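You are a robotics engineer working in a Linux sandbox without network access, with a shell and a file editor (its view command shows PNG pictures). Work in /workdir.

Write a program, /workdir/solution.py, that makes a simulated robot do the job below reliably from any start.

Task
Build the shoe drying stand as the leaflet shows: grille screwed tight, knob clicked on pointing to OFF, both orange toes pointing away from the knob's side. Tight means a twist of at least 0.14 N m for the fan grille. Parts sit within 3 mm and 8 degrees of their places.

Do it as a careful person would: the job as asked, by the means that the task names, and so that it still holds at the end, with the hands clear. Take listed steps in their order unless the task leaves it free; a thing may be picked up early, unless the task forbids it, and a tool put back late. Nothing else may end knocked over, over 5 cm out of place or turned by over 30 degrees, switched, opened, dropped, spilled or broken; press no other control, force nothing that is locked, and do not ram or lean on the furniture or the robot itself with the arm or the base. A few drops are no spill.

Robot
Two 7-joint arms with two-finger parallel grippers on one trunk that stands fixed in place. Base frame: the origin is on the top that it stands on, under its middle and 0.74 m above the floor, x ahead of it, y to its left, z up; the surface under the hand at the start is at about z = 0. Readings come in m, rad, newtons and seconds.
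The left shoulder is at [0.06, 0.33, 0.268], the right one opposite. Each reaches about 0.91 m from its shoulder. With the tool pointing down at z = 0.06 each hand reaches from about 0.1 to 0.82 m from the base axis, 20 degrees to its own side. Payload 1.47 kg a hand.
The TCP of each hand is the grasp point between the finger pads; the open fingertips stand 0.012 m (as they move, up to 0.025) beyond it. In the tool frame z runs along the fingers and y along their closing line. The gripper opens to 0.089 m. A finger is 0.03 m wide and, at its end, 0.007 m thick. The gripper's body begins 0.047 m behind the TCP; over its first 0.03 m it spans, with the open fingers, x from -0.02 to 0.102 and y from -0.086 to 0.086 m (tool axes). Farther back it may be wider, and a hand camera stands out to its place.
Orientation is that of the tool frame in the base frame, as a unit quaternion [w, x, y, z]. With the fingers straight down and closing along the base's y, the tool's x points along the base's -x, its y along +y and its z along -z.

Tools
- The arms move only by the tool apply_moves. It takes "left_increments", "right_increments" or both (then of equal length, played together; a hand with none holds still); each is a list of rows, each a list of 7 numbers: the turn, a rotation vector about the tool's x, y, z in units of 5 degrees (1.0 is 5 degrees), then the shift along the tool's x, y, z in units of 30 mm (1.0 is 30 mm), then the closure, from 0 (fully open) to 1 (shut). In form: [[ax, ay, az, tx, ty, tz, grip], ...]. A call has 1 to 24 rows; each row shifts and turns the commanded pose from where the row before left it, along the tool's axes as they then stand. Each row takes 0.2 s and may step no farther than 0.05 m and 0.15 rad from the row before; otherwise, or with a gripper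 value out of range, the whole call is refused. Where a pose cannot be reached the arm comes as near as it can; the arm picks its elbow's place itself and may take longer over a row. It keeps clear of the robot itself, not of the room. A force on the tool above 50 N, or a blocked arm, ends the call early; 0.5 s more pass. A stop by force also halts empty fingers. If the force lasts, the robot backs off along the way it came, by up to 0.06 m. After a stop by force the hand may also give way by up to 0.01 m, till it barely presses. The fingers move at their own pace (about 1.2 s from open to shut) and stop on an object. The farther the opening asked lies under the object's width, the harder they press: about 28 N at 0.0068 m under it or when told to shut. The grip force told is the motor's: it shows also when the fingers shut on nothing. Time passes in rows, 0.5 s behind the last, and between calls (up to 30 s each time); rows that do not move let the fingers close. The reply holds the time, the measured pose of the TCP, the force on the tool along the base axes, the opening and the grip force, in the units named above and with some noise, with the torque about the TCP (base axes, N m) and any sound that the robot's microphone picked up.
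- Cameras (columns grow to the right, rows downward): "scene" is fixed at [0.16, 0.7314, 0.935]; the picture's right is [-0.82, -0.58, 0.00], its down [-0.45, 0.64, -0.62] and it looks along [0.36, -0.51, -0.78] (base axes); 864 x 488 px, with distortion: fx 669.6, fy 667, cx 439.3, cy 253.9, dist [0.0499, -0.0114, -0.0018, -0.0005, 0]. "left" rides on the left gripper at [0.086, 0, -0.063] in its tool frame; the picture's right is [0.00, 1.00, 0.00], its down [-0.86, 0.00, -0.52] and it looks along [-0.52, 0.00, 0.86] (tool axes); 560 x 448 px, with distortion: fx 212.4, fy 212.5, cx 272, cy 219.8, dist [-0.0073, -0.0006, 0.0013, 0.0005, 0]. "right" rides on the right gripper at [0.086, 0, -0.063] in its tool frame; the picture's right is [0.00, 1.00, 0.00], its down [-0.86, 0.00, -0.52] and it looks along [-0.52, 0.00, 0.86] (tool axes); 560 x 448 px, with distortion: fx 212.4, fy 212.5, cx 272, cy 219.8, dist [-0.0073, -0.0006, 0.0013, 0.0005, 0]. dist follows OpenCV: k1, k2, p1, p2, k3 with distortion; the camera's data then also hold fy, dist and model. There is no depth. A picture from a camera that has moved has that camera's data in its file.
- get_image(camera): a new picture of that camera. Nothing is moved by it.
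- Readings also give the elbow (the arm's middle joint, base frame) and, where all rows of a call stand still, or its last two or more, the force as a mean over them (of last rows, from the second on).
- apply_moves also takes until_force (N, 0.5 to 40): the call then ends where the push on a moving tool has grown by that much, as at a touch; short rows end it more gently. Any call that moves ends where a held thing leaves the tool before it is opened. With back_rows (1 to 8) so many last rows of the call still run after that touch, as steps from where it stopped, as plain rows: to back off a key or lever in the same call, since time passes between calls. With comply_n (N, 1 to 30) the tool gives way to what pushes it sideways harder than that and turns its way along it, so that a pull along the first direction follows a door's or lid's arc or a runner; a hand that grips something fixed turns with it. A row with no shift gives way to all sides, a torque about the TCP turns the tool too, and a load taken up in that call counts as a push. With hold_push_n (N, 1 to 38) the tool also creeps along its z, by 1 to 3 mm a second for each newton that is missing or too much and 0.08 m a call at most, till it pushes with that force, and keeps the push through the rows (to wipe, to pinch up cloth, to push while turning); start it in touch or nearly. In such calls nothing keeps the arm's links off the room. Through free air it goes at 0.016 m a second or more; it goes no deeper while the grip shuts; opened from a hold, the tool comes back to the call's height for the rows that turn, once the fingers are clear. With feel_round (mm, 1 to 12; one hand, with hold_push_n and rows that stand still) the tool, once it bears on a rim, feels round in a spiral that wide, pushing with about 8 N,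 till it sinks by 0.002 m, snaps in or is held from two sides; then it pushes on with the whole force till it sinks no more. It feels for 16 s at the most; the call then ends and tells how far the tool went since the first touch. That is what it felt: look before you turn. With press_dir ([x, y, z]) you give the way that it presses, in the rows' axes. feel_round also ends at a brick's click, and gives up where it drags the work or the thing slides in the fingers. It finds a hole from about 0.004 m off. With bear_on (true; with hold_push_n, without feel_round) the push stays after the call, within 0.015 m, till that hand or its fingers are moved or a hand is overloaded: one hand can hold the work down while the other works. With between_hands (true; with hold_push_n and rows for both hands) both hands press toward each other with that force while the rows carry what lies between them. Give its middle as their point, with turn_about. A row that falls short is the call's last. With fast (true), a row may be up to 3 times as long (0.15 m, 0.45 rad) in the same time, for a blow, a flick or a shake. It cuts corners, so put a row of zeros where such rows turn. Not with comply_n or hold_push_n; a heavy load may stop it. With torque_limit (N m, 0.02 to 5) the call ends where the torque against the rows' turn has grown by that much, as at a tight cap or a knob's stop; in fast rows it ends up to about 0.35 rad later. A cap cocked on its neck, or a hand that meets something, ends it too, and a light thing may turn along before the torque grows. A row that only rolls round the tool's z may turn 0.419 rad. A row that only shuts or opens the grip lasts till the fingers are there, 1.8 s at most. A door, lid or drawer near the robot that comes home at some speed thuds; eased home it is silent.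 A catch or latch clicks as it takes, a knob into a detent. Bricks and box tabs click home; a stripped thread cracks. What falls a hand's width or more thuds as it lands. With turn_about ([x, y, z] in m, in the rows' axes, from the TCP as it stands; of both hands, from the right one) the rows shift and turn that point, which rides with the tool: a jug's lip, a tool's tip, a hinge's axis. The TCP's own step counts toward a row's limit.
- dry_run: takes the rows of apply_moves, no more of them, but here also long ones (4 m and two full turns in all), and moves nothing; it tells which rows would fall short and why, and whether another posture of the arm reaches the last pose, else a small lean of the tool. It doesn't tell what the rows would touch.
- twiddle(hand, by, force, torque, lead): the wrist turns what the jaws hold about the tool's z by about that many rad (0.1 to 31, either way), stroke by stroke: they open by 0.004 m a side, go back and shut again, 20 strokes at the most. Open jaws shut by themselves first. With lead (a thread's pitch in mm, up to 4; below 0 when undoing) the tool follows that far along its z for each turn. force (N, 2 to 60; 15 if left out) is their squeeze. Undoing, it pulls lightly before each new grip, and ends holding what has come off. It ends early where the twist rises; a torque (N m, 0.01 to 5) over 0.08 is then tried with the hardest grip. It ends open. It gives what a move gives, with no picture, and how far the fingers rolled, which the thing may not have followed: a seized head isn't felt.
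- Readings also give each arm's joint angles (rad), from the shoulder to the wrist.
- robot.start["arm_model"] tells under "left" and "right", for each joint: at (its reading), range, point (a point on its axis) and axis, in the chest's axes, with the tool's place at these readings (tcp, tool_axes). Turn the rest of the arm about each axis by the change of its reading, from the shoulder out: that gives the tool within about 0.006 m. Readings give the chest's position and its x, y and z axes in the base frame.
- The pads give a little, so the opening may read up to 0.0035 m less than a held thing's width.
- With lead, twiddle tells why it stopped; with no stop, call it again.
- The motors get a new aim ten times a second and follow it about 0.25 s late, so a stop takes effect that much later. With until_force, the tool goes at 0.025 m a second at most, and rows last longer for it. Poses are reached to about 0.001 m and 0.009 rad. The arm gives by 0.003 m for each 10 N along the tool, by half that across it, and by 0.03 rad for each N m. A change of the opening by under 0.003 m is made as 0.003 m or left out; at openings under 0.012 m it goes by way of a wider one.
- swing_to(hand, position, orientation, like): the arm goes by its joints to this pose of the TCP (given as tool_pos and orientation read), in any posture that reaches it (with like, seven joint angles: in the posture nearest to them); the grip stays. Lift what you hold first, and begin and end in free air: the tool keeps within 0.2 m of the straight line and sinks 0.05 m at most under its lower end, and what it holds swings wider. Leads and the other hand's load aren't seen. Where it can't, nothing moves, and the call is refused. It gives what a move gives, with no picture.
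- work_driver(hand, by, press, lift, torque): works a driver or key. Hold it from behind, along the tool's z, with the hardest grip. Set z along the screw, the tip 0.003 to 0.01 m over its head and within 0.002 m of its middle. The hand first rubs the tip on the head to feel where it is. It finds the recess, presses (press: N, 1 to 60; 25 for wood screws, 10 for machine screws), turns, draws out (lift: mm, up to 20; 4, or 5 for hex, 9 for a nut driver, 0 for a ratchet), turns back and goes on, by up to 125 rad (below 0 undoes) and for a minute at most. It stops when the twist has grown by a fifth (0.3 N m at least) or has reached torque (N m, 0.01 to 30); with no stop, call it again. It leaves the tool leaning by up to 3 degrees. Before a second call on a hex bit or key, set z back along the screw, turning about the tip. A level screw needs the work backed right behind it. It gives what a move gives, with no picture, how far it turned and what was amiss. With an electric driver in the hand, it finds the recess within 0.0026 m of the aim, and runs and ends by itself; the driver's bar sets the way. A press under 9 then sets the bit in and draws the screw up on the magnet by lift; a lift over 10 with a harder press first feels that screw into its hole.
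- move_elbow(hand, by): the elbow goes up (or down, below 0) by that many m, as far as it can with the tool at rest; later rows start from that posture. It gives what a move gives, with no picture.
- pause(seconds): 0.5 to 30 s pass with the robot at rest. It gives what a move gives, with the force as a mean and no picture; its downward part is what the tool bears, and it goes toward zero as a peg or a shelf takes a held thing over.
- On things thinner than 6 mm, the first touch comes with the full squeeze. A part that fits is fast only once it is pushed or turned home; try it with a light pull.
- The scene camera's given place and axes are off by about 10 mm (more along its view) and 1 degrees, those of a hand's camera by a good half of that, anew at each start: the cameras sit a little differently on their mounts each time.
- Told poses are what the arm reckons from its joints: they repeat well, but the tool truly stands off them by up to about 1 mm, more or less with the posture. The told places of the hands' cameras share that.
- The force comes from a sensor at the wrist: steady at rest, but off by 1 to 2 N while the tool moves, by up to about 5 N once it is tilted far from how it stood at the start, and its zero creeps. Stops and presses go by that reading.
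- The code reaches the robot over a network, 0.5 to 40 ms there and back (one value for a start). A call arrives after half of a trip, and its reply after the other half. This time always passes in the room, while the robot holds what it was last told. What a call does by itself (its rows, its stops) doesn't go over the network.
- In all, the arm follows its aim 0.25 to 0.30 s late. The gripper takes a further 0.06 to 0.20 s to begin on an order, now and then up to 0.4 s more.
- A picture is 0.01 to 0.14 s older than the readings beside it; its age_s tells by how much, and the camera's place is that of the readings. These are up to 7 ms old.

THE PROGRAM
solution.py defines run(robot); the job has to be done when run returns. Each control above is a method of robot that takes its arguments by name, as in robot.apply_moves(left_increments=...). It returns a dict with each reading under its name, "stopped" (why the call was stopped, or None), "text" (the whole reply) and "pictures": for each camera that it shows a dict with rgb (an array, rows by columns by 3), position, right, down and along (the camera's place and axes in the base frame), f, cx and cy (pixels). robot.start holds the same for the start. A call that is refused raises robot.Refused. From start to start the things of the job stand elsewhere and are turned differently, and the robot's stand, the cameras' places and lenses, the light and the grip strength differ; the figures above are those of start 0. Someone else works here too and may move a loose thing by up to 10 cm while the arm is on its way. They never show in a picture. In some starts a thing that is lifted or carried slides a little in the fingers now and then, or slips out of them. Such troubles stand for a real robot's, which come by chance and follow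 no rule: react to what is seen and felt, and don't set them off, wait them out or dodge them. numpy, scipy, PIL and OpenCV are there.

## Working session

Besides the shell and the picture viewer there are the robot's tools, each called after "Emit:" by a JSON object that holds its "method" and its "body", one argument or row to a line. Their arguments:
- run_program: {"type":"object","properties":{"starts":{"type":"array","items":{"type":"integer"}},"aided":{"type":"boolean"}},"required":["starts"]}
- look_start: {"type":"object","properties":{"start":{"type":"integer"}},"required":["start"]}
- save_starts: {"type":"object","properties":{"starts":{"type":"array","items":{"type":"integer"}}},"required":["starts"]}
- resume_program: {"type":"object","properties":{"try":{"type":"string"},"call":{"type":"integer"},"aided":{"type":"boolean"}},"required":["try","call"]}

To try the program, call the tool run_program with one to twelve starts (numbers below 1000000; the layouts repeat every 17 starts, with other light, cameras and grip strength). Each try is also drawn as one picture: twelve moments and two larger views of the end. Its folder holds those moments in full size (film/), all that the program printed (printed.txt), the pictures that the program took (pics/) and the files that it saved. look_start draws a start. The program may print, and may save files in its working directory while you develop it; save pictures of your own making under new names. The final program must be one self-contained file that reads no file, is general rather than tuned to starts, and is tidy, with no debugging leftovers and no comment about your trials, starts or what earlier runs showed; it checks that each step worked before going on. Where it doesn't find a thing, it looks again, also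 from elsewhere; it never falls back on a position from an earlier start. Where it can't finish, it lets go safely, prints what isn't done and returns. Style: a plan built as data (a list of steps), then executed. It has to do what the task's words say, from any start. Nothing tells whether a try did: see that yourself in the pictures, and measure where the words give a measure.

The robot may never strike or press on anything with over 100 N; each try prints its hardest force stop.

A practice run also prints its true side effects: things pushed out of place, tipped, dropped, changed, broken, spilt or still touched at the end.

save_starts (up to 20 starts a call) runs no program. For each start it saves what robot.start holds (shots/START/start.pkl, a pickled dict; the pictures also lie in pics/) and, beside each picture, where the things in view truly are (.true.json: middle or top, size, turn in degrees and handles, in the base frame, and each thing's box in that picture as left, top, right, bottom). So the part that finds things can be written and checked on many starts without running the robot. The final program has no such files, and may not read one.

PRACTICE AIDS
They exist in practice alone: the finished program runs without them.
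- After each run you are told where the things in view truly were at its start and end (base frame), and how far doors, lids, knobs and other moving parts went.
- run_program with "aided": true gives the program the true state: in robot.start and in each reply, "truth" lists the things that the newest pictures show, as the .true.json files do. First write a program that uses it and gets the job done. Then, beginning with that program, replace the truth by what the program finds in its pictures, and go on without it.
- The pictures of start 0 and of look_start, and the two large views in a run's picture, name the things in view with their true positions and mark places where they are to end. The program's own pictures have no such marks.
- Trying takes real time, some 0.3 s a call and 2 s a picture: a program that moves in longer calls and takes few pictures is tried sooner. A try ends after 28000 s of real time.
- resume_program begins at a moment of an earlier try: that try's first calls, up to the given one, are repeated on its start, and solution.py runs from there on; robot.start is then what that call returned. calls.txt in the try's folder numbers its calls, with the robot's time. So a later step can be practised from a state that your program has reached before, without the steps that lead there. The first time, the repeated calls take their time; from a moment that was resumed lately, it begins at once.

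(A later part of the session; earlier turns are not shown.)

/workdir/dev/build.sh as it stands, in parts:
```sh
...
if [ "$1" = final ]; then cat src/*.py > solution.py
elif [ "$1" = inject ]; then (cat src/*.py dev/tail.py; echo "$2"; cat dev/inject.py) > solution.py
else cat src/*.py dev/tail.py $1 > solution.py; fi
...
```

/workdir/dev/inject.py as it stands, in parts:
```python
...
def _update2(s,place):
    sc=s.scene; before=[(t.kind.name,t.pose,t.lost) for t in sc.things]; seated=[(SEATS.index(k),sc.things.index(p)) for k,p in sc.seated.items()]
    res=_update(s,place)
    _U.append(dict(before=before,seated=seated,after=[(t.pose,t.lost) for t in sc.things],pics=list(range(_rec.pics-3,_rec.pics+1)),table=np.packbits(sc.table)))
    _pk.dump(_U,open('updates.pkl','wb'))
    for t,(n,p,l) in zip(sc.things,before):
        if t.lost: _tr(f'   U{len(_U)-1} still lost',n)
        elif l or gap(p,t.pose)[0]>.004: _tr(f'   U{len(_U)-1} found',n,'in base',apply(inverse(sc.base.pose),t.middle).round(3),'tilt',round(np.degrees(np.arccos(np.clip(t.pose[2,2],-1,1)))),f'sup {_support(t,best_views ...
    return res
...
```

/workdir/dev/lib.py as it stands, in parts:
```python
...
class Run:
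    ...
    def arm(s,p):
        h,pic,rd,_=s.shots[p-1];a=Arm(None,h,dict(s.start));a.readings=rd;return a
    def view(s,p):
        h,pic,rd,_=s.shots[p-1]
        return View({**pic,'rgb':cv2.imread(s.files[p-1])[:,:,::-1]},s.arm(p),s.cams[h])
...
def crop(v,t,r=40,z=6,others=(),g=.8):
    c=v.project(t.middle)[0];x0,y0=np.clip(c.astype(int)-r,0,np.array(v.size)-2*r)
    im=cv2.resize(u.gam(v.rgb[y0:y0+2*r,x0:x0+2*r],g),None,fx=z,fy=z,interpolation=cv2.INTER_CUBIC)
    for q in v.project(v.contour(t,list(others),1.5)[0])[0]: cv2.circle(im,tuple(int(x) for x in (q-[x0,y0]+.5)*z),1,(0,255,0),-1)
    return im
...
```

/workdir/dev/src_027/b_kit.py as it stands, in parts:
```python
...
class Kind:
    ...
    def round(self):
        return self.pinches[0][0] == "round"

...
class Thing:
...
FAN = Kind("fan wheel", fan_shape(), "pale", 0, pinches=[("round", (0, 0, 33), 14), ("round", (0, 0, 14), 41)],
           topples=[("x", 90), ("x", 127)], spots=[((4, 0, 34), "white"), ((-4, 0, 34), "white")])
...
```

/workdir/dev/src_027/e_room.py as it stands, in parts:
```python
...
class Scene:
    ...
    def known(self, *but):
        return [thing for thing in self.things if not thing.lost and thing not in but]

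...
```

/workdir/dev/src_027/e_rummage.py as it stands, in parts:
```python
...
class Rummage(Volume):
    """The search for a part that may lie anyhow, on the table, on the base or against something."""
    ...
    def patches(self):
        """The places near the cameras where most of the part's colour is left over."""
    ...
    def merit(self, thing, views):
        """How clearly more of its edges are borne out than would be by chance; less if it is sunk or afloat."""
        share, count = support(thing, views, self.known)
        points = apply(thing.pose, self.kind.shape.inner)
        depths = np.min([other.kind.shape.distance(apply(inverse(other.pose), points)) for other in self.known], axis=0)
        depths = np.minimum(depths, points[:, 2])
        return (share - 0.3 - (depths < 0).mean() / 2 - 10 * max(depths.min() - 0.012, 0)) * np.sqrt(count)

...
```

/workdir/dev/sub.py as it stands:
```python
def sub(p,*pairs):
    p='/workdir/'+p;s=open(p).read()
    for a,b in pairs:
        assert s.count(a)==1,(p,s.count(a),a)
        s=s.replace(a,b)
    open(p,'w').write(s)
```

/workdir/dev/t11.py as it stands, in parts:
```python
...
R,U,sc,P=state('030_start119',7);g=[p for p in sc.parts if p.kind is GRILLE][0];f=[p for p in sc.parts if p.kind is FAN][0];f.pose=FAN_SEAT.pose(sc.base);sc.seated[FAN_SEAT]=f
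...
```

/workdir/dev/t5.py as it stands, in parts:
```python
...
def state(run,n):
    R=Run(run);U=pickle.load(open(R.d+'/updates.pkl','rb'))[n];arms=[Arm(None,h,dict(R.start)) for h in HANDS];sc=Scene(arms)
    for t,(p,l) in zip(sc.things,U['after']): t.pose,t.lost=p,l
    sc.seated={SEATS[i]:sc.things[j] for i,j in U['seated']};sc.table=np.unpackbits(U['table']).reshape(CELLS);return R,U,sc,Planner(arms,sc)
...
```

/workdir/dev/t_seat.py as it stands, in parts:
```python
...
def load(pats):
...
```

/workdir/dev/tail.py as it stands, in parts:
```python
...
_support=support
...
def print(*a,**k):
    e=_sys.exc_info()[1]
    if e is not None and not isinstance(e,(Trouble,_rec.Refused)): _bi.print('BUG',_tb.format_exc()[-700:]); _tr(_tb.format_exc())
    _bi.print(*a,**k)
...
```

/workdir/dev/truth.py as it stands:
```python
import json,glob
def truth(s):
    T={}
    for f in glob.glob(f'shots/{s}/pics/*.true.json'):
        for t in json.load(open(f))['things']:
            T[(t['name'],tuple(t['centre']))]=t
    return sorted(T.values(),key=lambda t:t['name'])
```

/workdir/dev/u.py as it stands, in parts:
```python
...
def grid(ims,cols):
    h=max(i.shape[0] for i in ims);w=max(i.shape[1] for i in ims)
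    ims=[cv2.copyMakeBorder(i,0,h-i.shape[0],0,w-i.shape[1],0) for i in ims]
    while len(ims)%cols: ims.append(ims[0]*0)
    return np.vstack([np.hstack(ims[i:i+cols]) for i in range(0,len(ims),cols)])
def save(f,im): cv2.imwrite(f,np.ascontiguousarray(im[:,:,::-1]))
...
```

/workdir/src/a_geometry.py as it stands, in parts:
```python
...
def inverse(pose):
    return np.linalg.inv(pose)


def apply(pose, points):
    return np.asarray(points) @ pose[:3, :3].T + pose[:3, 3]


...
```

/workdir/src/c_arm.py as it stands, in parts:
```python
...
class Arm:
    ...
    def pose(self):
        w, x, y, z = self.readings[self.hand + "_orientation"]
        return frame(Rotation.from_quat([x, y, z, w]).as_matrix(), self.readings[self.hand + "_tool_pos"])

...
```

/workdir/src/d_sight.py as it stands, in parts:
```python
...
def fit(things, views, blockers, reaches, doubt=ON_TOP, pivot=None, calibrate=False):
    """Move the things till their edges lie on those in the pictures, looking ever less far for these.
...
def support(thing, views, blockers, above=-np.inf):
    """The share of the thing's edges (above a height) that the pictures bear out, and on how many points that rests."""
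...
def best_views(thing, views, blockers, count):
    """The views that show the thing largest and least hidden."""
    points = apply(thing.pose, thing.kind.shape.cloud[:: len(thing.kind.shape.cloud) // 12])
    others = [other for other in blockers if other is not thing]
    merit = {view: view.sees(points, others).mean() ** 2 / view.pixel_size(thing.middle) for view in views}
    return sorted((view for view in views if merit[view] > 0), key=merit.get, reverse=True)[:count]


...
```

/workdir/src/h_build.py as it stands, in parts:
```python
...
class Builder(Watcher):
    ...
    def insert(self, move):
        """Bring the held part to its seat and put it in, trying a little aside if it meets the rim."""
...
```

```bash
cd /workdir && python - <<'E'
import sys; sys.path.insert(0,'dev')
from sub import sub
sub('dev/inject.py',(",f'sup {_support(t,best_views(t,views,sc.known(t),4),sc.known(t))[0]:.2f}'",""))
E
for s in 119 113 116 110; do echo == $s; grep -E "DROP|TROUBLE|found|lost|TAKE|NUDGE|SURVEY" runs/031_start$s/trace.txt | grep -v "_tr(" | cut -c1-130 | head -50; done; cat dev/t11.py; cat dev/t5.py; cat dev/lib.py
```

```text
== 119
SURVEY
TAKE #41 t=63.5 fan wheel left [ 0.36 13.02  0.05 -0.   -0.   16.98] cost 0.0
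### DROP fan wheel at [-0.076 -0.025  0.165]
!!! TROUBLE #62 p16 injected
TAKE #80 t=146.7 fan wheel left [  0.53 -20.01   0.09 -29.85   3.04  84.19] cost 3.1
== 113
SURVEY
TAKE #41 t=64.4 nozzle left [  0.47 -51.25   0.05  -0.     0.    -3.91] cost 0.0
TAKE #68 t=117.3 grille left [  0.54 -44.03   0.03  -0.    -0.    14.03] cost 0.0
TAKE #88 t=141.8 base right [ 0.73 17.86  0.08 -0.5  -9.99 -2.86] cost 0.2
TAKE #104 t=177.9 base right [ 0.64 19.47  0.08 -0.    0.   -4.47] cost 0.0
TAKE #116 t=196.4 base right [ 0.56 21.27  0.08 -0.    0.   -6.27] cost 0.0
TAKE #127 t=211.7 long duct right [  0.73   6.14   0.08  -4.86  -8.74 -29.06] cost 0.4
TAKE #146 t=238.9 fan wheel left [ 0.54 -7.74  0.05 -0.   -0.    7.74] cost 0.0
### DROP fan wheel at [0.014 0.197 0.167]
!!! TROUBLE #164 p34 injected
   U0 still lost fan wheel
SURVEY
   U1 still lost fan wheel
   U2 still lost fan wheel
   U3 still lost fan wheel
   U4 still lost fan wheel
   U5 still lost fan wheel
   U6 still lost fan wheel
   U7 still lost fan wheel
   U8 still lost fan wheel
   U9 still lost fan wheel
   U10 still lost fan wheel
   U11 still lost fan wheel
   U12 still lost fan wheel
   U13 still lost fan wheel
   U14 still lost fan wheel
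   U15 still lost fan wheel
   U16 still lost fan wheel
!!! TROUBLE #407 p116 the fan wheel is not to be seen
SURVEY
   U17 still lost fan wheel
   U18 still lost fan wheel
   U19 still lost fan wheel
   U20 still lost fan wheel
   U21 still lost fan wheel
   U22 still lost fan wheel
   U23 still lost fan wheel
   U24 still lost fan wheel
   U25 still lost fan wheel
   U26 still lost fan wheel
   U27 still lost fan wheel
   U28 still lost fan wheel
   U29 still lost fan wheel
NUDGE #616 fan wheel right [  0.69  39.3    0.08  -0.18 -20.    29.49] [0.031 0.074]
TAKE #655 t=1510.8 fan wheel left [  0.58 -21.01   0.03 -29.79   3.57  83.16] cost 3.0
== 116
SURVEY
TAKE #41 t=64.9 nozzle right [ 0.52 20.81  0.05 -0.   -0.   84.35] cost 0.2
TAKE #63 t=106.7 knob right [  0.62  36.15   0.03  -2.14 -19.88  -6.15] cost 0.3
!!! TROUBLE #70 p19 the base is not where it was
TAKE #87 t=141.9 knob left [  0.58 -29.97   0.03   8.66  -5.    59.97] cost 0.2
TAKE #111 t=185.7 long duct right [ 0.64  9.23  0.08 -0.   -0.   39.13] cost 0.0
TAKE #135 t=229.0 base left [  0.69 -27.32   0.08  -0.47  -9.99  -2.68] cost 0.1
TAKE #153 t=267.2 grille left [  0.49 -31.95   0.03   8.82  -4.7   61.95] cost 0.1
TAKE #172 t=292.8 base right [ 0.63 25.45  0.08 -0.   -0.   19.55] cost 0.0
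!!! TROUBLE #182 p42 the base has moved
TAKE #191 t=329.3 base left [  0.68 -34.76   0.08   0.83  -9.97   4.76] cost 0.1
TAKE #207 t=360.8 nozzle right [  0.81  18.72   0.05  27.32 -29.22  43.07] cost 1.5
TAKE #232 t=404.3 fan wheel left [ 0.49 -5.38  0.05 -0.   -0.   35.38] cost 0.2
TAKE #264 t=453.6 grille left [  0.51 -44.09   0.03  -0.     0.    -0.91] cost 0.2
### DROP grille at [-0.    -0.032  0.147]
!!! TROUBLE #278 p58 injected
TAKE #301 t=517.2 grille right [  0.57  31.08   0.09  12.6   15.53 -39.04] cost 1.8
== 110
SURVEY
TAKE #41 t=68.0 paddle left [  0.58 -41.27   0.07  -0.     0.   -33.74] cost 0.0
TAKE #68 t=122.8 grille right [ 0.56 42.48  0.03 -0.   -0.   32.52] cost 0.0
!!! TROUBLE #79 p19 the grille is not where it was
TAKE #101 t=194.4 base left [  0.64 -30.09   0.08  -0.    -0.     0.09] cost 0.0
TAKE #113 t=215.2 paddle left [ 0.71 -9.53  0.06  0.86 -9.96  4.91] cost 1.1
TAKE #132 t=242.8 long duct right [  0.83  23.18   0.08  -8.47 -39.09 -12.23] cost 0.9
TAKE #156 t=282.2 fan wheel right [  0.54  56.98   0.05   0.    -0.   108.02] cost 0.3
TAKE #183 t=323.0 grille left [  0.43 -37.22   0.03  -0.     0.   -37.78] cost 0.2
TAKE #210 t=362.3 grille left [  0.59 -32.95   0.1   -0.    -0.     2.95] cost 1.2
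TAKE #223 t=425.0 knob right [  0.56  10.88   0.03   0.    -0.   139.12] cost 0.7
TAKE #266 t=493.7 knob right [ 0.55 28.81  0.08 -0.   -0.   16.19] cost 1.2
TAKE #279 t=504.4 filter left [  0.61 -50.46   0.05  -0.    -0.     8.78] cost 0.0
TAKE #310 t=552.0 long duct left [  0.41 -27.96   0.08  -0.     0.   -11.21] cost 0.0
TAKE #332 t=578.5 long duct right [ 0.6   4.42  0.08 -0.    0.   -1.65] cost 0.0
### DROP front long duct at [0.223 0.03  0.201]
!!! TROUBLE #350 p67 injected
TAKE #367 t=660.1 long duct left [  0.35 -52.34   0.08  -0.    -0.    22.36] cost 0.0
TAKE #394 t=699.1 long duct right [ 0.67  8.49  0.08 -0.    0.   -7.98] cost 0.1
TAKE #421 t=742.7 long duct right [  0.62 -10.04   0.03  28.69   8.76 -73.03] cost 0.8
import sys;sys.path.insert(0,'/workdir/dev')
from t5 import *
for run in ['030_start119','030_start121','030_start126','030_start120']:
  R=Run(run);UU=pickle.load(open(R.d+'/updates.pkl','rb'))
  for n in range(len(UU)):
    R,U,sc,P=state(run,n)
    if GRILLE_SEAT in sc.seated: continue
    T=[t for p in U['pics'] for t in R.truth(p,GRILLE)]
    if not T or T[0].get('tilt',0) not in (0,180): continue
    t=T[0];V=[R.view(p) for p in U['pics']];g=[p for p in sc.parts if p.kind is GRILLE][0];K=sc.known(g);out=[]
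    c=np.mean([R.arm(p).pose[:2,3] for p in U['pics']],0)
    for rest in (GRILLE.rests[0],GRILLE.rests[2]):
        th=Thing(GRILLE,shift(*t['centre'][:2],t['centre'][2]-.011)@rest);vs=best_views(th,V,K,4);fit([th],vs,K,(6,4,3,2.5));s,cn=support(th,vs,K);out+=[f'{s:.2f}/{cn} m={(s-.3)*cn**.5:.1f}']
    print(run,n,'tilt',t.get('tilt'),'off %.2f'%np.linalg.norm(c-t['centre'][:2]),len(vs),*out,sep='  ')
R,U,sc,P=state('030_start119',7);g=[p for p in sc.parts if p.kind is GRILLE][0];f=[p for p in sc.parts if p.kind is FAN][0];f.pose=FAN_SEAT.pose(sc.base);sc.seated[FAN_SEAT]=f
relief=Relief(sc.obstacles(g));H=P.holds(g,relief,False);print(len(H),[len(fit_for(H,r)) for r in GRILLE.rests]);spots=P.spots(g,sc.obstacles(g));print(len(spots[0]))
for h,pose in fit_for(H,GRILLE.rests[1])[:36:4]:
    M=P.puttings(h,pose,spots,relief);print(h.arm.polar(h.tool),h.width,round(h.cost,1),len(M),[(m.hold.arm.polar(m.tool),P.can_be_done(m,relief),len(fit_for(P.holds(Thing(GRILLE,m.goal),relief,False),GRILLE.rests[0]))) for m in M[:1]])
print(P.restaging(g),P.nudging(g))
im=np.dstack([sc.table*90,(relief.heights[...,0]>.003)*200,sc.table*0]).astype(np.uint8)
for p in spots[0]: i,j=cell_of(p);cv2.circle(im,(int(j),int(i)),2,(255,255,255),-1)
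u.save('/tmp/a.png',im[::-1,::-1].copy())
import sys;sys.path.insert(0,'/workdir/dev')
from lib import *
def state(run,n):
    R=Run(run);U=pickle.load(open(R.d+'/updates.pkl','rb'))[n];arms=[Arm(None,h,dict(R.start)) for h in HANDS];sc=Scene(arms)
    for t,(p,l) in zip(sc.things,U['after']): t.pose,t.lost=p,l
    sc.seated={SEATS[i]:sc.things[j] for i,j in U['seated']};sc.table=np.unpackbits(U['table']).reshape(CELLS);return R,U,sc,Planner(arms,sc)
if __name__=='__main__':
  R,U,sc,P=state('023_start1',3);print([t.pose[:3,2] for t in sc.parts if t.kind is KNOB])
  for n in (0,1):
    R,U,sc,P=state('023_start3',n);part=[t for t in sc.parts if t.kind is FAN][0];relief=Relief(sc.obstacles(part))
    H=P.holds(part,relief,False);print(n,part.pose[:3,2],len(H),[len(fit_for(H,r)) for r in FAN.rests]);m=P.restaging(part);print(m and (m.hold.arm.polar(m.hold.tool),m.hold.width,m.goal[2,2]))
    for r in FAN.rests[1:]:
        for yaw in (0,180):
            th=Thing(FAN,shift(.35,.2)@turn('z',yaw+70)@r);H=P.holds(th,Relief([]),False);print('  free',round(r[2,2],2),len(H),[len(fit_for(H,r)) for r in FAN.rests],sorted({round(h.width*1e3) for h in H}))
  R,U,sc,P=state('023_start3',4);V=[R.view(p) for p in U['pics']];Q=Rummage(FAN,V,sc);print(Q.patches())
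  c=np.array([.481,.228,.016]);ims=[]
  for v in V:
    q=v.project(c)[0];r=44;x0,y0=np.clip(q.astype(int)-r,0,np.array(v.size)-2*r);sl=np.s_[y0:y0+2*r,x0:x0+2*r]
    ims+=[cv2.resize(np.dstack([v.colours['pale'][sl]*255,v.uncovered(sc.known())[sl]*128,v.colours['black'][sl]*255]),None,fx=3,fy=3,interpolation=0)]
    rel=np.log((v.rgb[int(q[1])-4,int(q[0])]+4)/(v.camera.table_colour+4));print(rel,v.camera.table_colour)
  u.save('/tmp/a.png',u.grid(ims,4))
import sys,glob,pickle,json,time,os;sys.path.insert(0,'/workdir/dev')
import u
from truth import truth
for _f in sorted(glob.glob('/workdir/src/*.py')): exec(compile(open(_f).read(),_f,'exec'))
np.set_printoptions(suppress=True,precision=2,linewidth=170)
KIND={'drying stand base':BASE,'long air duct':LONG_DUCT,'short air duct':SHORT_DUCT,'shoe nozzle':NOZZLE,'glove paddle':PADDLE,'odor filter':FILTER,'timer knob':KNOB,'fan grille':GRILLE,'fan wheel':FAN}
def true_things(s):
    return [Thing(KIND[t['name']],shift(*t['centre'][:2])@turn('z',t['yaw'])@shift(0,-0.0145 if t['name']=='shoe nozzle' else 0)) for t in truth(s%17)]
def start_of(s):
    d=glob.glob(f'/workdir/runs/01[012]_start{s}')[0];st=pickle.load(open(d+'/log.pkl','rb'))[0]['start']
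    st['pictures']={h:json.load(open(d+f'/pics/000_{h}.json')) for h in HANDS};return st
def load_survey(s,mounts=None):
    d=glob.glob(f'/workdir/runs/01[012]_start{s}')[0];L=pickle.load(open(d+'/log.pkl','rb'));st=start_of(s)
    fs=[f for f in sorted(glob.glob(d+'/pics/*.png')) if not f.split('/')[-1].startswith('000') and 'scene' not in f]
    C={h:Camera(mounts[h].copy() if mounts else np.eye(4)) for h in HANDS};V=[]
    for f,l in zip(fs,[l for l in L if l['tag']=='view']):
        V.append(View({**l['pic'],'rgb':cv2.imread(f)[:,:,::-1]},Arm(None,l['hand'],{**st,**l['read']}),C[l['hand']]))
    for c in C.values(): c.table_colour=np.median(np.vstack([v.rgb[:220:4,::4].reshape(-1,3) for v in V if v.camera is c]),0)
    return V
def draw(v,things,z=2,g=0.8):
    im=cv2.resize(u.gam(v.rgb.clip(0,255),g),None,fx=z,fy=z,interpolation=cv2.INTER_CUBIC)
    for t in things:
        o,w,p,_=v.evidence(t,things,3)
        for q,oo,ww in zip(v.project(p)[0],o,w): cv2.circle(im,tuple(int(x) for x in (q+.5)*z),1 if z>1 else 0,(0,255,0) if abs(oo)<1 and ww>.1 else (255,0,0),-1)
    return im
def perr(a,b):
    p=a.kind.period;return np.r_[(a.pose[:2,3]-b.pose[:2,3])*1000,wrap(heading(a.pose)-heading(b.pose),p) if p else 0]
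class Run:
    def __init__(s,d):
        s.d=d=glob.glob(f'/workdir/runs/{d}*')[0];s.start,s.L=pickle.load(open(d+'/rec.pkl','rb'))
        s.cams={h:Camera(*c) for h,c in pickle.load(open(d+'/cams.pkl','rb')).items()}
        s.files=[f for f in sorted(glob.glob(d+'/pics/*.png'),key=lambda f:int(f.split('/')[-1].split('_')[0])) if not f.split('/')[-1].startswith('000')]
        s.shots=[];rd=dict(s.start);pics=rd['pictures']
        for n,kw,r in s.L:
            if isinstance(r,str): continue
            rd={**rd,**r}
            if n=='get_image': s.shots.append((kw['camera'],r['pictures'][kw['camera']],{**rd,'pictures':pics},r.get('truth')))
    def arm(s,p):
        h,pic,rd,_=s.shots[p-1];a=Arm(None,h,dict(s.start));a.readings=rd;return a
    def view(s,p):
        h,pic,rd,_=s.shots[p-1]
        return View({**pic,'rgb':cv2.imread(s.files[p-1])[:,:,::-1]},s.arm(p),s.cams[h])
    def truth(s,p,kind=None): return [t for t in s.shots[p-1][3] if kind is None or KIND.get(t['name']) is kind]
    def things(s,p,kind=None):
        out=[]
        for t in s.truth(p,kind):
            k=KIND.get(t['name'])
            if k:
                L=np.vstack(k.shape.solids);out.append(Thing(k,shift(*t['centre'])@turn('z',t['yaw'])@shift(*-(L.min(0)+L.max(0))/2)))
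        return out
def crop(v,t,r=40,z=6,others=(),g=.8):
    c=v.project(t.middle)[0];x0,y0=np.clip(c.astype(int)-r,0,np.array(v.size)-2*r)
    im=cv2.resize(u.gam(v.rgb[y0:y0+2*r,x0:x0+2*r],g),None,fx=z,fy=z,interpolation=cv2.INTER_CUBIC)
    for q in v.project(v.contour(t,list(others),1.5)[0])[0]: cv2.circle(im,tuple(int(x) for x in (q-[x0,y0]+.5)*z),1,(0,255,0),-1)
    return im
def nearest(R,p,kind):
    a=R.arm(p);T=R.things(p,kind);return min(T,key=lambda t:np.linalg.norm((t.middle-a.pose[:3,3])*[1,1,.3])) if T else None
```

```bash
cd /workdir && cat src/d_sight.py
```

```text
# ---------------------------------------------------------------- fitting shapes to pictures

ON_TOP = np.array([0.02, 0.02, 0, 0, 0, 0.5])      # how far a pose may be off: shifts (m) and turns (rad)
ANYHOW = np.array([0.02] * 3 + [0.5] * 3)
CAMERA_DOUBT = np.array([0.008] * 3 + [0.012] * 3)


@dataclass(eq=False)
class Camera:
    """What is learnt about a hand's camera: the error of its told place, and how the table looks to it."""
    correction: np.ndarray = field(default_factory=lambda: np.eye(4))
    table_colour: np.ndarray = None


class View:
    """One picture of a hand's camera, freed of the lens's distortion."""

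    def __init__(self, picture, arm, camera):
        axes = np.array([picture["right"], picture["down"], picture["along"]]).T
        self.told = frame(Rotation.from_matrix(axes).as_matrix(), picture["position"])
        self.camera = camera
        self.gripper = Thing(Kind("hand", hand_shape(round(arm.opening / MM)), "black"), arm.pose)
        self.focal = picture["f"]
        self.lens = np.array([[self.focal, 0, picture["cx"]], [0, picture.get("fy", self.focal), picture["cy"]],
                              [0, 0, 1]])
        self.size = picture["rgb"].shape[1::-1]
        maps = cv2.initUndistortRectifyMap(self.lens, np.array(picture.get("dist", np.zeros(5))), None, self.lens,
                                           self.size, cv2.CV_32FC1)
        smooth = cv2.GaussianBlur(np.asarray(picture["rgb"], np.float32), (0, 0), 0.6)
        self.rgb = cv2.remap(smooth, *maps, cv2.INTER_CUBIC, borderMode=cv2.BORDER_REPLICATE).clip(0, 255)
        red, green, blue = cv2.split(self.rgb)
        self.channels = cv2.merge([(red + green + blue) / 3, red - green, (red + green) / 2 - blue])
        self.slopes = {}

    @property
    def pose(self):
        return self.told @ self.camera.correction

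    def colours(self):
        """For each named colour, a picture of where it is seen; all are judged against the table's."""
        relative = (self.rgb + 4) / (self.camera.table_colour + 4)
        red, green, blue = cv2.split(np.log(relative))
        light, redness, blueness = relative.mean(2), red - green, blue - (red + green) / 2
        rough = cv2.morphologyEx(light, cv2.MORPH_GRADIENT, np.ones((5, 5))) > 0.12
        neutral = (abs(redness) < 0.2) & (blueness > -0.25) & (blueness < 0.5)
        bare = neutral & (light > 0.6) & (blueness < 0.16) & ~rough
        table = (abs(redness) < 0.15) & (light > 0.6) & (blueness > -0.35) & (blueness < 0.14)
        masks = {"table": table, "black": light < 0.33, "white": neutral & (light > 0.55) & ~bare,
                 "grey": neutral & (light > 0.25) & (light < 0.85) & (blueness > 0.04) & ~bare,
                 "pale": neutral & (light > 0.15) & ~bare, "light": neutral & (light > 0.65),
                 "orange": redness > 0.35, "blue": (blueness > 0.55) & (redness < -0.25),
                 "green": (redness < -0.2) & (blueness < -0.1)}
        return {name: mask.astype(np.uint8) for name, mask in masks.items()}

    def lens_from(self, pose):
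        """The matrix from points in a frame to pixels times depth."""
        return self.lens @ (inverse(self.pose) @ pose)[:3]

    def project(self, points):
        """The pixels of points, and whether they lie within the picture."""
        local = apply(self.lens_from(np.eye(4)), points)
        pixels = local[..., :2] / np.maximum(local[..., 2:], 0.005)
        return pixels, (local[..., 2] > 0.03) & ((pixels > 6) & (pixels < np.array(self.size) - 7)).all(-1)

    def uncovered(self, things):
        """A picture of where neither these things nor the gripper are seen."""
        mask = np.ones(self.size[::-1], np.uint8)
        for thing in [self.gripper, *things]:
            for solid in thing.kind.shape.solids:
                points = apply(self.lens_from(thing.pose), solid)
                front, behind = points[points[:, 2] > 0.01], points[points[:, 2] <= 0.01, None]
                cut = front + (behind - front) * (front[:, 2:] - 0.01) / (front[:, 2:] - behind[..., 2:])
                points = np.vstack([front, *cut])
                if len(points):
                    pixels = (points[:, :2] / points[:, 2:]).round().astype(np.int32)
                    cv2.fillConvexPoly(mask, cv2.convexHull(pixels), 0)
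        return cv2.erode(mask, np.ones((3, 3)))

    def unhidden(self, points, blockers):
        eye = self.pose[:3, 3]
        rays = points - eye
        directions, result = unit(rays), np.ones(len(points), bool)
        for thing in [self.gripper, *blockers]:
            shape, to_middle = thing.kind.shape, thing.middle - eye
            if (to_middle @ to_middle - np.maximum(directions @ to_middle, 0) ** 2 < shape.radius ** 2).any():
                result &= shape.hits(apply(inverse(thing.pose), eye), rays @ thing.pose[:3, :3], 0.0015).min(0) > 1
        return result

    def sees(self, points, blockers):
        points = np.atleast_2d(points)
        return self.project(points)[1] & self.unhidden(points, blockers)

    def pixel_size(self, point):
        return np.linalg.norm(point - self.pose[:3, 3]) / self.focal

    def contour(self, thing, blockers, spacing=2.0):
        """Points on the thing's outline and marks that should show, their outward normals in the picture,
        and whether they belong to a mark."""
        shape = thing.kind.shape
        eye = apply(inverse(thing.pose), self.pose[:3, 3])
        starts, ends = shape.points[shape.ends.T]
        toward = unit(starts - eye)
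        facing, other_facing = dot(shape.face, toward), dot(shape.other_face, toward)
        edges = np.flatnonzero(np.where(shape.owner < 0, facing < -0.3, facing * other_facing < 0))
        lengths = np.linalg.norm(toward[edges] - unit(ends[edges] - eye), axis=1) * self.focal
        way = np.r_[0, np.cumsum(lengths)]
        steps = np.arange(spacing / 2, way[-1], spacing)
        index = np.searchsorted(way, steps) - 1
        edges, share = edges[index], (steps - way[index]) / lengths[index]
        along, outward, owner = (ends - starts)[edges], shape.outward[edges], shape.owner[edges]
        local, marked = starts[edges] + along * share[:, None], owner < 0

        entries = shape.hits(eye, local + outward * 0.0006 * ~marked[:, None] - eye)
        entries[owner[~marked], np.flatnonzero(~marked)] = np.inf
        depth = (1 - entries.min(0, initial=np.inf)) * np.linalg.norm(local - eye, axis=1)
        points = apply(thing.pose, local)
        (pixels, onward, outer), inside = self.project(
            apply(thing.pose, np.stack([local, local + unit(along) * 1e-4, local + outward * 1e-4])))
        normals = unit(onward - pixels)[:, ::-1] * [1, -1]
        normals *= np.sign(dot(normals, outer - pixels))[:, None]
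        shown = inside[0] & np.where(marked, depth < 0.006, np.isinf(depth))
        shown[shown] = self.unhidden(points[shown], [other for other in blockers if other is not thing])
        return points[shown], normals[shown], marked[shown]

    def edges_near(self, points, normals, marked, reach):
        """How far along its normal the best edge lies from each point (pixels), and how strong it is."""
        pixels = self.project(points)[0]
        offsets = np.arange(-reach - 1, reach + 1.01, 0.25)
        lines = pixels[:, None] + normals[:, None] * offsets[:, None]
        tangents = normals[:, None, ::-1] * [-1, 1]
        profiles = sum(cv2.remap(self.channels, (lines + side * tangents).astype(np.float32), None, cv2.INTER_CUBIC,
                                 borderMode=cv2.BORDER_REPLICATE) for side in (-1, 0, 1)) / 3
        slopes, offsets = (profiles[:, 6:] - profiles[:, :-6]) / 1.5, offsets[4:-4]
        slopes = np.where(marked[:, None], np.maximum(slopes[..., 0], 0), np.linalg.norm(slopes, axis=2))
        before, here, after = slopes[:, :-2], slopes[:, 1:-1], slopes[:, 2:]
        peaks = here * ((here > before) & (here >= after))
        best = np.arange(len(points)), (peaks * np.exp(-0.5 * (offsets / (0.6 * reach)) ** 2)).argmax(1)
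        fine = 0.125 * (before - after)[best] / np.minimum((before - 2 * here + after)[best], -1e-6)
        return offsets[best[1]] + np.clip(fine, -0.25, 0.25), peaks[best]

    def agreement(self, points, normals, marked, blur):
        """From 0 to 1, how well the picture's slopes at the points agree with edges that have these normals."""
        if blur not in self.slopes:
            smooth = cv2.GaussianBlur(self.channels, (0, 0), 0.7 * blur) if blur > 1 else self.channels
            self.slopes[blur] = [cv2.Scharr(smooth, -1, *order, scale=blur / 32) for order in ((1, 0), (0, 1))]
        pixels = self.project(points)[0].astype(np.float32)
        right, down = (cv2.remap(slope, pixels, None, cv2.INTER_LINEAR) for slope in self.slopes[blur])
        across = right * normals[:, :1] + down * normals[:, 1:]
        share = dot(across, across) / (dot(right, right) + dot(down, down) + 9)
        return share ** 2 * (~marked | (across[..., 0] > 0))

    def evidence(self, thing, blockers, reach):
        """Offsets of the picture's edges from the thing's, their weights, and the change of each
        offset with a shift of its point."""
        points, normals, marked = self.contour(thing, blockers, max(2.0, reach / 2))
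        if len(points) < 6:
            return np.zeros(0), np.zeros(0), np.zeros((0, 3)), np.zeros((0, 3))
        offsets, strengths = self.edges_near(points, normals, marked, reach)
        local = apply(inverse(self.pose), points)
        rates = np.c_[normals, -dot(normals, local[:, :2]) / local[:, 2]] * self.focal / local[:, 2:]
        return offsets, np.clip((strengths - 1.5) / 8, 0, 1), points, rates @ self.pose[:3, :3].T


def leverage(points, rates, pivot):
    return np.c_[rates @ pivot[:3, :3], np.cross(points - pivot[:3, 3], rates) @ pivot[:3, :3]]


def fit(things, views, blockers, reaches, doubt=ON_TOP, pivot=None, calibrate=False):
    """Move the things till their edges lie on those in the pictures, looking ever less far for these.
    With a `pivot`, they move as one body about it. With `calibrate`, the cameras' places are corrected too."""
    cameras = list(dict.fromkeys(view.camera for view in views))
    bodies = [[thing] for thing in things] if pivot is None else [things]
    doubts = np.concatenate([doubt] * len(bodies) + [CAMERA_DOUBT * calibrate] * len(cameras))
    free, moved = np.flatnonzero(doubts), np.zeros(len(doubts))
    for reach in reaches:
        matrix, pull, step = np.zeros((len(doubts), len(doubts))), np.zeros(len(doubts)), np.zeros(len(doubts))
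        pivots = [shift(*body[0].pose[:3, 3]) if pivot is None else pivot for body in bodies]
        for (number, body), view in itertools.product(enumerate(bodies), views):
            offsets, weights, points, rates = map(np.concatenate, zip(*(
                view.evidence(thing, blockers, reach) for thing in body)))
            weights = weights / (1 + (4 * offsets / reach) ** 2)
            columns = np.r_[6 * number + np.arange(6), 6 * (len(bodies) + cameras.index(view.camera)) + np.arange(6)]
            slopes = np.c_[leverage(points, rates, pivots[number]), -leverage(points, rates, view.pose)]
            matrix[np.ix_(columns, columns)] += slopes.T @ (slopes * weights[:, None])
            pull[columns] += slopes.T @ (offsets * weights)
        stiffness = 4 / doubts[free] ** 2
        step[free] = np.linalg.solve(matrix[np.ix_(free, free)] + np.diag(stiffness),
                                     pull[free] - stiffness * moved[free])
        moved += step
        changes = [from_step(change) for change in step.reshape(-1, 6)]
        for body, about, change in zip(bodies, pivots, changes):
            for thing in body:
                thing.pose = about @ change @ inverse(about) @ thing.pose
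        for camera, change in zip(cameras, changes[len(bodies):]):
            camera.correction = camera.correction @ change


def support(thing, views, blockers, above=-np.inf):
    """The share of the thing's edges (above a height) that the pictures bear out, and on how many points that rests."""
    total = count = 0
    for view in views:
        contour = view.contour(thing, blockers)
        points, normals, marked = (column[contour[0][:, 2] > above] for column in contour)
        if len(points):
            slack = max(1.0, 0.0006 / view.pixel_size(thing.middle))
            offsets = view.edges_near(points, normals, marked, 2.5 * slack)[0]
            total += view.agreement(points[None], normals, marked, 1)[0] @ np.exp(-(offsets / slack / 1.4) ** 2)
            count += len(points)
    return total / (count + 3), count


# ---------------------------------------------------------------- searching

WORK_AREA = (0.05, -0.8), (1.1, 0.9)


def probes(kind):
    """Points that should show a certain colour when the thing stands on the table: (point, colour, weight)."""
    shape = kind.shape
    result = [(np.array(point) * MM, colour, 0.5 / len(kind.spots)) for point, colour in kind.spots]
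    if kind.colour is None:
        return result
    result += [(point, kind.colour, 1 / len(shape.inner)) for point in shape.inner]
    hull, middle = ConvexHull(shape.points[:, :2]), shape.middle * [1, 1, 0]
    for ray in circle(1, 0, steps=24):
        rates = np.maximum(hull.equations[:, :2] @ ray[:2], 1e-6)
        reach = ((0.015 - hull.equations @ [*middle[:2], 1]) / rates).min()
        result.append((middle + ray * reach, "table", 0.5 / 24))
    return result


def summits(scores, count, spacing):
    """So many cells that score best, each some cells apart from the others."""
    scores, (rows, columns) = scores.copy(), np.indices(scores.shape)
    for _ in range(count):
        i, j = np.unravel_index(scores.argmax(), scores.shape)
        scores[np.hypot(rows - i, columns - j) < spacing] = 0
        yield i, j


class Volume:
    """What several pictures say about the colour of each point above an area of the table."""

    def __init__(self, views, known, area, cell):
        self.views, self.cell, self.corner = views, cell, np.array(area[0], float)
        self.counts = tuple(int(n) for n in np.ceil((np.array(area[1]) - self.corner) / cell))
        self.masks = [view.uncovered(known) for view in views]
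        self.layers = {}

    def paint(self, view, mask, height, colour):
        """A picture that is 2 where the colour is seen, 1 where it is not, and 0 where the view is blocked."""
        return mask * (1 + view.colours[colour])

    def layer(self, height, colour):
        key = round(height / self.cell), colour
        if key not in self.layers:
            cells = np.array([[0, self.cell, self.corner[0]], [self.cell, 0, self.corner[1]],
                              [0, 0, key[0] * self.cell], [0, 0, 1]])
            rows, columns = np.ogrid[:self.counts[0], :self.counts[1]]
            votes, weights = 0.1, 0.4
            for view, mask in zip(self.views, self.masks):
                mapping = view.lens_from(np.eye(4)) @ cells
                depth = (mapping[2, 0] * columns + mapping[2, 1] * rows + mapping[2, 2]).astype(np.float32)
                seen = cv2.warpPerspective(self.paint(view, mask, height, colour), mapping, self.counts[::-1],
                                           flags=cv2.WARP_INVERSE_MAP | cv2.INTER_NEAREST)
                weight = (seen > 0) * (depth > 0.03) * np.minimum(0.2 / (depth * depth + 1e-4), 2)
                votes, weights = votes + weight * (seen > 1), weights + weight
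            self.layers[key] = votes / weights
        return self.layers[key]

    def likely_poses(self, kind, count):
        """The upright poses in which the colours fit best, with a score up to 1."""
        points = probes(kind)
        yaws = np.arange(0, kind.period or 1, np.clip(np.degrees(1.5 * self.cell / kind.shape.radius), 5, 15))
        scores = np.zeros((len(yaws), *self.counts), np.float32)
        margin = int(2 * kind.shape.radius / self.cell) + 8
        for point, colour, weight in points:
            layer = np.pad(self.layer(point[2], colour) * weight, margin)
            for score, yaw in zip(scores, yaws):
                i, j = (apply(turn("z", yaw), point)[:2] / self.cell).round().astype(int) + margin
                score += layer[i:i + self.counts[0], j:j + self.counts[1]]
        best = scores.max(0) / sum(weight for *_, weight in points)
        peaks = summits(best * (best == ndimage.maximum_filter(best, 7)), count, 4)
        return [(best[i, j], shift(*(self.corner + np.array([i, j]) * self.cell))
                 @ turn("z", yaws[scores[:, i, j].argmax()])) for i, j in peaks]


def best_views(thing, views, blockers, count):
    """The views that show the thing largest and least hidden."""
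    points = apply(thing.pose, thing.kind.shape.cloud[:: len(thing.kind.shape.cloud) // 12])
    others = [other for other in blockers if other is not thing]
    merit = {view: view.sees(points, others).mean() ** 2 / view.pixel_size(thing.middle) for view in views}
    return sorted((view for view in views if merit[view] > 0), key=merit.get, reverse=True)[:count]


def turned(thing, degrees):
    """The thing turned about the upright through its middle."""
    return Thing(thing.kind, shift(*thing.middle) @ turn("z", degrees) @ shift(*-thing.middle) @ thing.pose)


def slide(trial, views, blurs, blockers, offsets):
    """Shift a thing by that offset which lays its edges best on the blurred pictures'; tell how well they agree."""
    contours = [view.contour(trial, blockers, 2.5 * blur) for view, blur in zip(views, blurs)]
    total = sum(view.agreement(points + offsets[:, None], normals, marked, blur).sum(1)
                for view, blur, (points, normals, marked) in zip(views, blurs, contours) if len(points))
    trial.pose = shift(*offsets[np.argmax(total)]) @ trial.pose
    return np.max(total) / (sum(len(points) for points, *_ in contours) + 3)


def shifts_to_try(thing, views, farthest):
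    """Level shifts on a grid that suits the thing's size, and for each view the blur that suits the grid."""
    step = max(0.002, thing.kind.shape.radius / 28)
    span = round(min(thing.kind.shape.radius / 2, farthest) / step)
    offsets = block(range(-span, span + 1), range(-span, span + 1), [0]) * step
    return (offsets[np.linalg.norm(offsets, axis=1) < (span + 0.5) * step],
            [max(1, round(step / view.pixel_size(thing.middle))) for view in views])


def settle(rough, views, known):
    """From a rough pose, try all turns and small shifts, and fit the best few; give the winner and its support."""
    views = best_views(rough, views, known, 5)
    if not views:
        return rough, 0.0
    offsets, blurs = shifts_to_try(rough, views, 0.03)
    near = [other for other in known if other.kind.shape.radius > 0.1]
    trials = [turned(rough, angle) for angle in range(0, rough.kind.period or 1, 10)]
    scores = [slide(trial, views, blurs, near, offsets) for trial in trials]
    peaks = np.flatnonzero(scores == ndimage.maximum_filter1d(scores, 5, mode="wrap"))
    trials = [trials[i] for i in sorted(peaks, key=lambda i: -scores[i])[:3]]
    reaches = np.geomspace(3 * max(blurs), 2.5, 2 + max(blurs))
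    for trial in trials:
        fit([trial], views, known, reaches)
    supports = [support(trial, views, known)[0] for trial in trials]
    return trials[np.argmax(supports)], max(supports)


def overlap(one, other):
    """Whether a good part of one thing would lie within the other."""
    inner = (one.kind.shape.cloud[::5] + one.kind.shape.middle) / 2
    return (other.kind.shape.distance(apply(inverse(other.pose) @ one.pose, inner)) < 0).mean() > 0.15


def search(kind, count, views, known):
    """Up to so many things of a kind that stand on the table, other than the known ones."""
    volume = Volume(views, known, WORK_AREA, 0.008 if kind.shape.radius > 0.1 else 0.004)
    found = {}
    for colour_score, pose in volume.likely_poses(kind, count + 3):
        if colour_score < 0.55 or sum(score > 0.6 for score in found.values()) >= count:
            break
        thing, score = settle(Thing(kind, pose), views, known)
        rivals = [other for other in found if overlap(thing, other) or overlap(other, thing)]
        if score > max([0.36] + [found[other] for other in rivals]) and not any(overlap(thing, k) for k in known):
            found = {other: found[other] for other in found if other not in rivals} | {thing: score}
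    return sorted(found, key=found.get, reverse=True)[:count]
```

```bash
cd /workdir && cat > dev/t12.py <<'E'
import sys;sys.path.insert(0,'/workdir/dev')
from t5 import *
run=sys.argv[1];kind=globals()[sys.argv[2]]
R=Run(run);UU=pickle.load(open(R.d+'/updates.pkl','rb'))
for n in range(len(UU)):
    R,U,sc,P=state(run,n)
    T=[t for p in U['pics'] for t in R.truth(p,kind)]
    c=np.mean([R.arm(p).pose[:2,3] for p in U['pics']],0)
    g=[p for p in sc.parts if p.kind is kind][0]
    print(n,c,len(T),T and (T[0]['centre'],T[0].get('tilt'),apply(inverse(sc.base.pose),T[0]['centre'])),g.lost)
E
python dev/t12.py 031_start113 FAN
```

```text
0 [0.61 0.1 ] 4 ([0.593, 0.1, 0.016], 127, array([0.  , 0.19, 0.02])) True
1 [ 0.61 -0.14] 4 ([0.593, 0.1, 0.016], 127, array([0.  , 0.19, 0.02])) True
2 [0.59 0.1 ] 4 ([0.593, 0.1, 0.016], 127, array([0.  , 0.19, 0.02])) True
3 [0.31 0.04] 4 ([0.593, 0.1, 0.016], 127, array([0.  , 0.19, 0.02])) True
4 [ 0.31 -0.21] 4 ([0.593, 0.1, 0.016], 127, array([0.  , 0.19, 0.02])) True
5 [0.31 0.46] 4 ([0.593, 0.1, 0.016], 127, array([0.  , 0.19, 0.02])) True
6 [0.22 0.1 ] 4 ([0.593, 0.1, 0.016], 127, array([0.  , 0.19, 0.02])) True
7 [ 0.22 -0.1 ] 4 ([0.593, 0.1, 0.016], 127, array([0.  , 0.19, 0.02])) True
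8 [ 0.31 -0.46] 4 ([0.593, 0.1, 0.016], 127, array([0.  , 0.19, 0.02])) True
9 [0.45 0.4 ] 4 ([0.593, 0.1, 0.016], 127, array([0.  , 0.19, 0.02])) True
10 [0.45 0.13] 4 ([0.593, 0.1, 0.016], 127, array([0.  , 0.19, 0.02])) True
11 [ 0.45 -0.13] 4 ([0.593, 0.1, 0.016], 127, array([0.  , 0.19, 0.02])) True
12 [ 0.45 -0.4 ] 4 ([0.593, 0.1, 0.016], 127, array([0.  , 0.19, 0.02])) True
13 [0.7 0.4] 4 ([0.593, 0.1, 0.016], 127, array([0.  , 0.19, 0.02])) True
14 [0.7  0.13] 4 ([0.593, 0.1, 0.016], 127, array([0.  , 0.19, 0.02])) True
15 [ 0.7  -0.13] 4 ([0.593, 0.1, 0.016], 127, array([0.  , 0.19, 0.02])) True
16 [ 0.7 -0.4] 4 ([0.593, 0.1, 0.016], 127, array([0.  , 0.19, 0.02])) True
17 [ 0.61 -0.14] 4 ([0.593, 0.1, 0.016], 127, array([0.  , 0.19, 0.02])) True
18 [0.59 0.1 ] 4 ([0.593, 0.1, 0.016], 127, array([0.  , 0.19, 0.02])) True
19 [0.31 0.04] 4 ([0.593, 0.1, 0.016], 127, array([0.  , 0.19, 0.02])) True
20 [0.3  0.19] 4 ([0.593, 0.1, 0.016], 127, array([0.  , 0.19, 0.02])) True
21 [0.31 0.46] 4 ([0.593, 0.1, 0.016], 127, array([0.  , 0.19, 0.02])) True
22 [0.22 0.1 ] 4 ([0.593, 0.1, 0.016], 127, array([0.  , 0.19, 0.02])) True
23 [ 0.22 -0.1 ] 4 ([0.593, 0.1, 0.016], 127, array([0.  , 0.19, 0.02])) True
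24 [ 0.31 -0.46] 4 ([0.593, 0.1, 0.016], 127, array([0.  , 0.19, 0.02])) True
25 [0.45 0.4 ] 4 ([0.593, 0.1, 0.016], 127, array([0.  , 0.19, 0.02])) True
26 [0.45 0.13] 4 ([0.593, 0.1, 0.016], 127, array([0.  , 0.19, 0.02])) True
27 [ 0.45 -0.13] 4 ([0.593, 0.1, 0.016], 127, array([0.  , 0.19, 0.02])) True
28 [ 0.45 -0.4 ] 4 ([0.593, 0.1, 0.016], 127, array([0.  , 0.19, 0.02])) True
29 [0.7 0.4] 4 ([0.593, 0.1, 0.016], 127, array([0.  , 0.19, 0.02])) True
30 [0.7  0.13] 4 ([0.593, 0.1, 0.016], 127, array([0.  , 0.19, 0.02])) False
31 [0.62 0.17] 4 ([0.599, 0.113, 0.021], 90, array([0.01, 0.2 , 0.02])) False
32 [0.62 0.17] 4 ([0.599, 0.113, 0.021], 90, array([0.01, 0.2 , 0.02])) False
33 [0.5  0.48] 4 ([0.499, 0.476, 0.021], 90, array([-0.15,  0.55,  0.02])) False
34 [0.5  0.48] 4 ([0.499, 0.476, 0.021], 90, array([-0.15,  0.55,  0.02])) False
35 [0.5  0.47] 4 ([0.499, 0.476, 0.021], 90, array([-0.15,  0.55,  0.02])) False
36 [0.5  0.47] 4 ([0.499, 0.476, 0.021], 90, array([-0.15,  0.55,  0.02])) False
37 [0.5  0.48] 4 ([0.499, 0.476, 0.021], 90, array([-0.15,  0.55,  0.02])) False
38 [0.5  0.47] 4 ([0.499, 0.476, 0.021], 90, array([-0.15,  0.55,  0.02])) False
39 [0.5  0.48] 4 ([0.499, 0.476, 0.021], 90, array([-0.15,  0.55,  0.02])) False
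```

```bash
cd /workdir && cat > dev/t13.py <<'E'
import sys;sys.path.insert(0,'/workdir/dev')
from t5 import *
run='031_start113'
R,U,sc,P=state(run,30);pose=[p for p in sc.parts if p.kind is FAN][0].pose
ims=[]
for n in (0,2,30):
    R,U,sc,P=state(run,n);g=[p for p in sc.parts if p.kind is FAN][0];g.lost=True
    V=[R.view(p) for p in U['pics']];Q=Rummage(FAN,V,sc)
    th=Thing(FAN,pose);fit([th],V,Q.known,(4,3,2.5));print(n,support(th,V,Q.known),Q.merit(th,V),th.middle,[np.round(p,2) for p in Q.patches()],[round(support(th,[v],Q.known)[0],2) for v in V])
    ims+=[crop(v,th,34,5) for v in V]
u.save('/tmp/a.png',u.grid(ims,4))
E
python dev/t13.py
```

```text
0 (np.float64(0.6420854028889994), 286) 5.785189101554288 [0.59 0.1  0.02] [array([0.57, 0.14, 0.  ]), array([0.82, 0.13, 0.  ]), array([0.62, 0.1 , 0.  ]), array([0.62, 0.05, 0.  ])] [np.float64(0.55), np.float64(0.59), np.float64(0.64), np.float64(0.68)]
2 (np.float64(0.6258964813680313), 284) 5.492105125116422 [0.59 0.1  0.02] [array([0.57, 0.14, 0.  ]), array([0.81, 0.13, 0.  ]), array([0.62, 0.1 , 0.  ]), array([0.77, 0.13, 0.  ])] [np.float64(0.49), np.float64(0.57), np.float64(0.64), np.float64(0.69)]
30 (np.float64(0.6468633609822186), 278) 5.783367976477279 [0.59 0.1  0.02] [array([0.85, 0.13, 0.  ]), array([0.8 , 0.13, 0.  ]), array([0.75, 0.13, 0.  ]), array([0.62, 0.1 , 0.  ])] [np.float64(0.6), np.float64(0.6), np.float64(0.68), np.float64(0.64)]
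```

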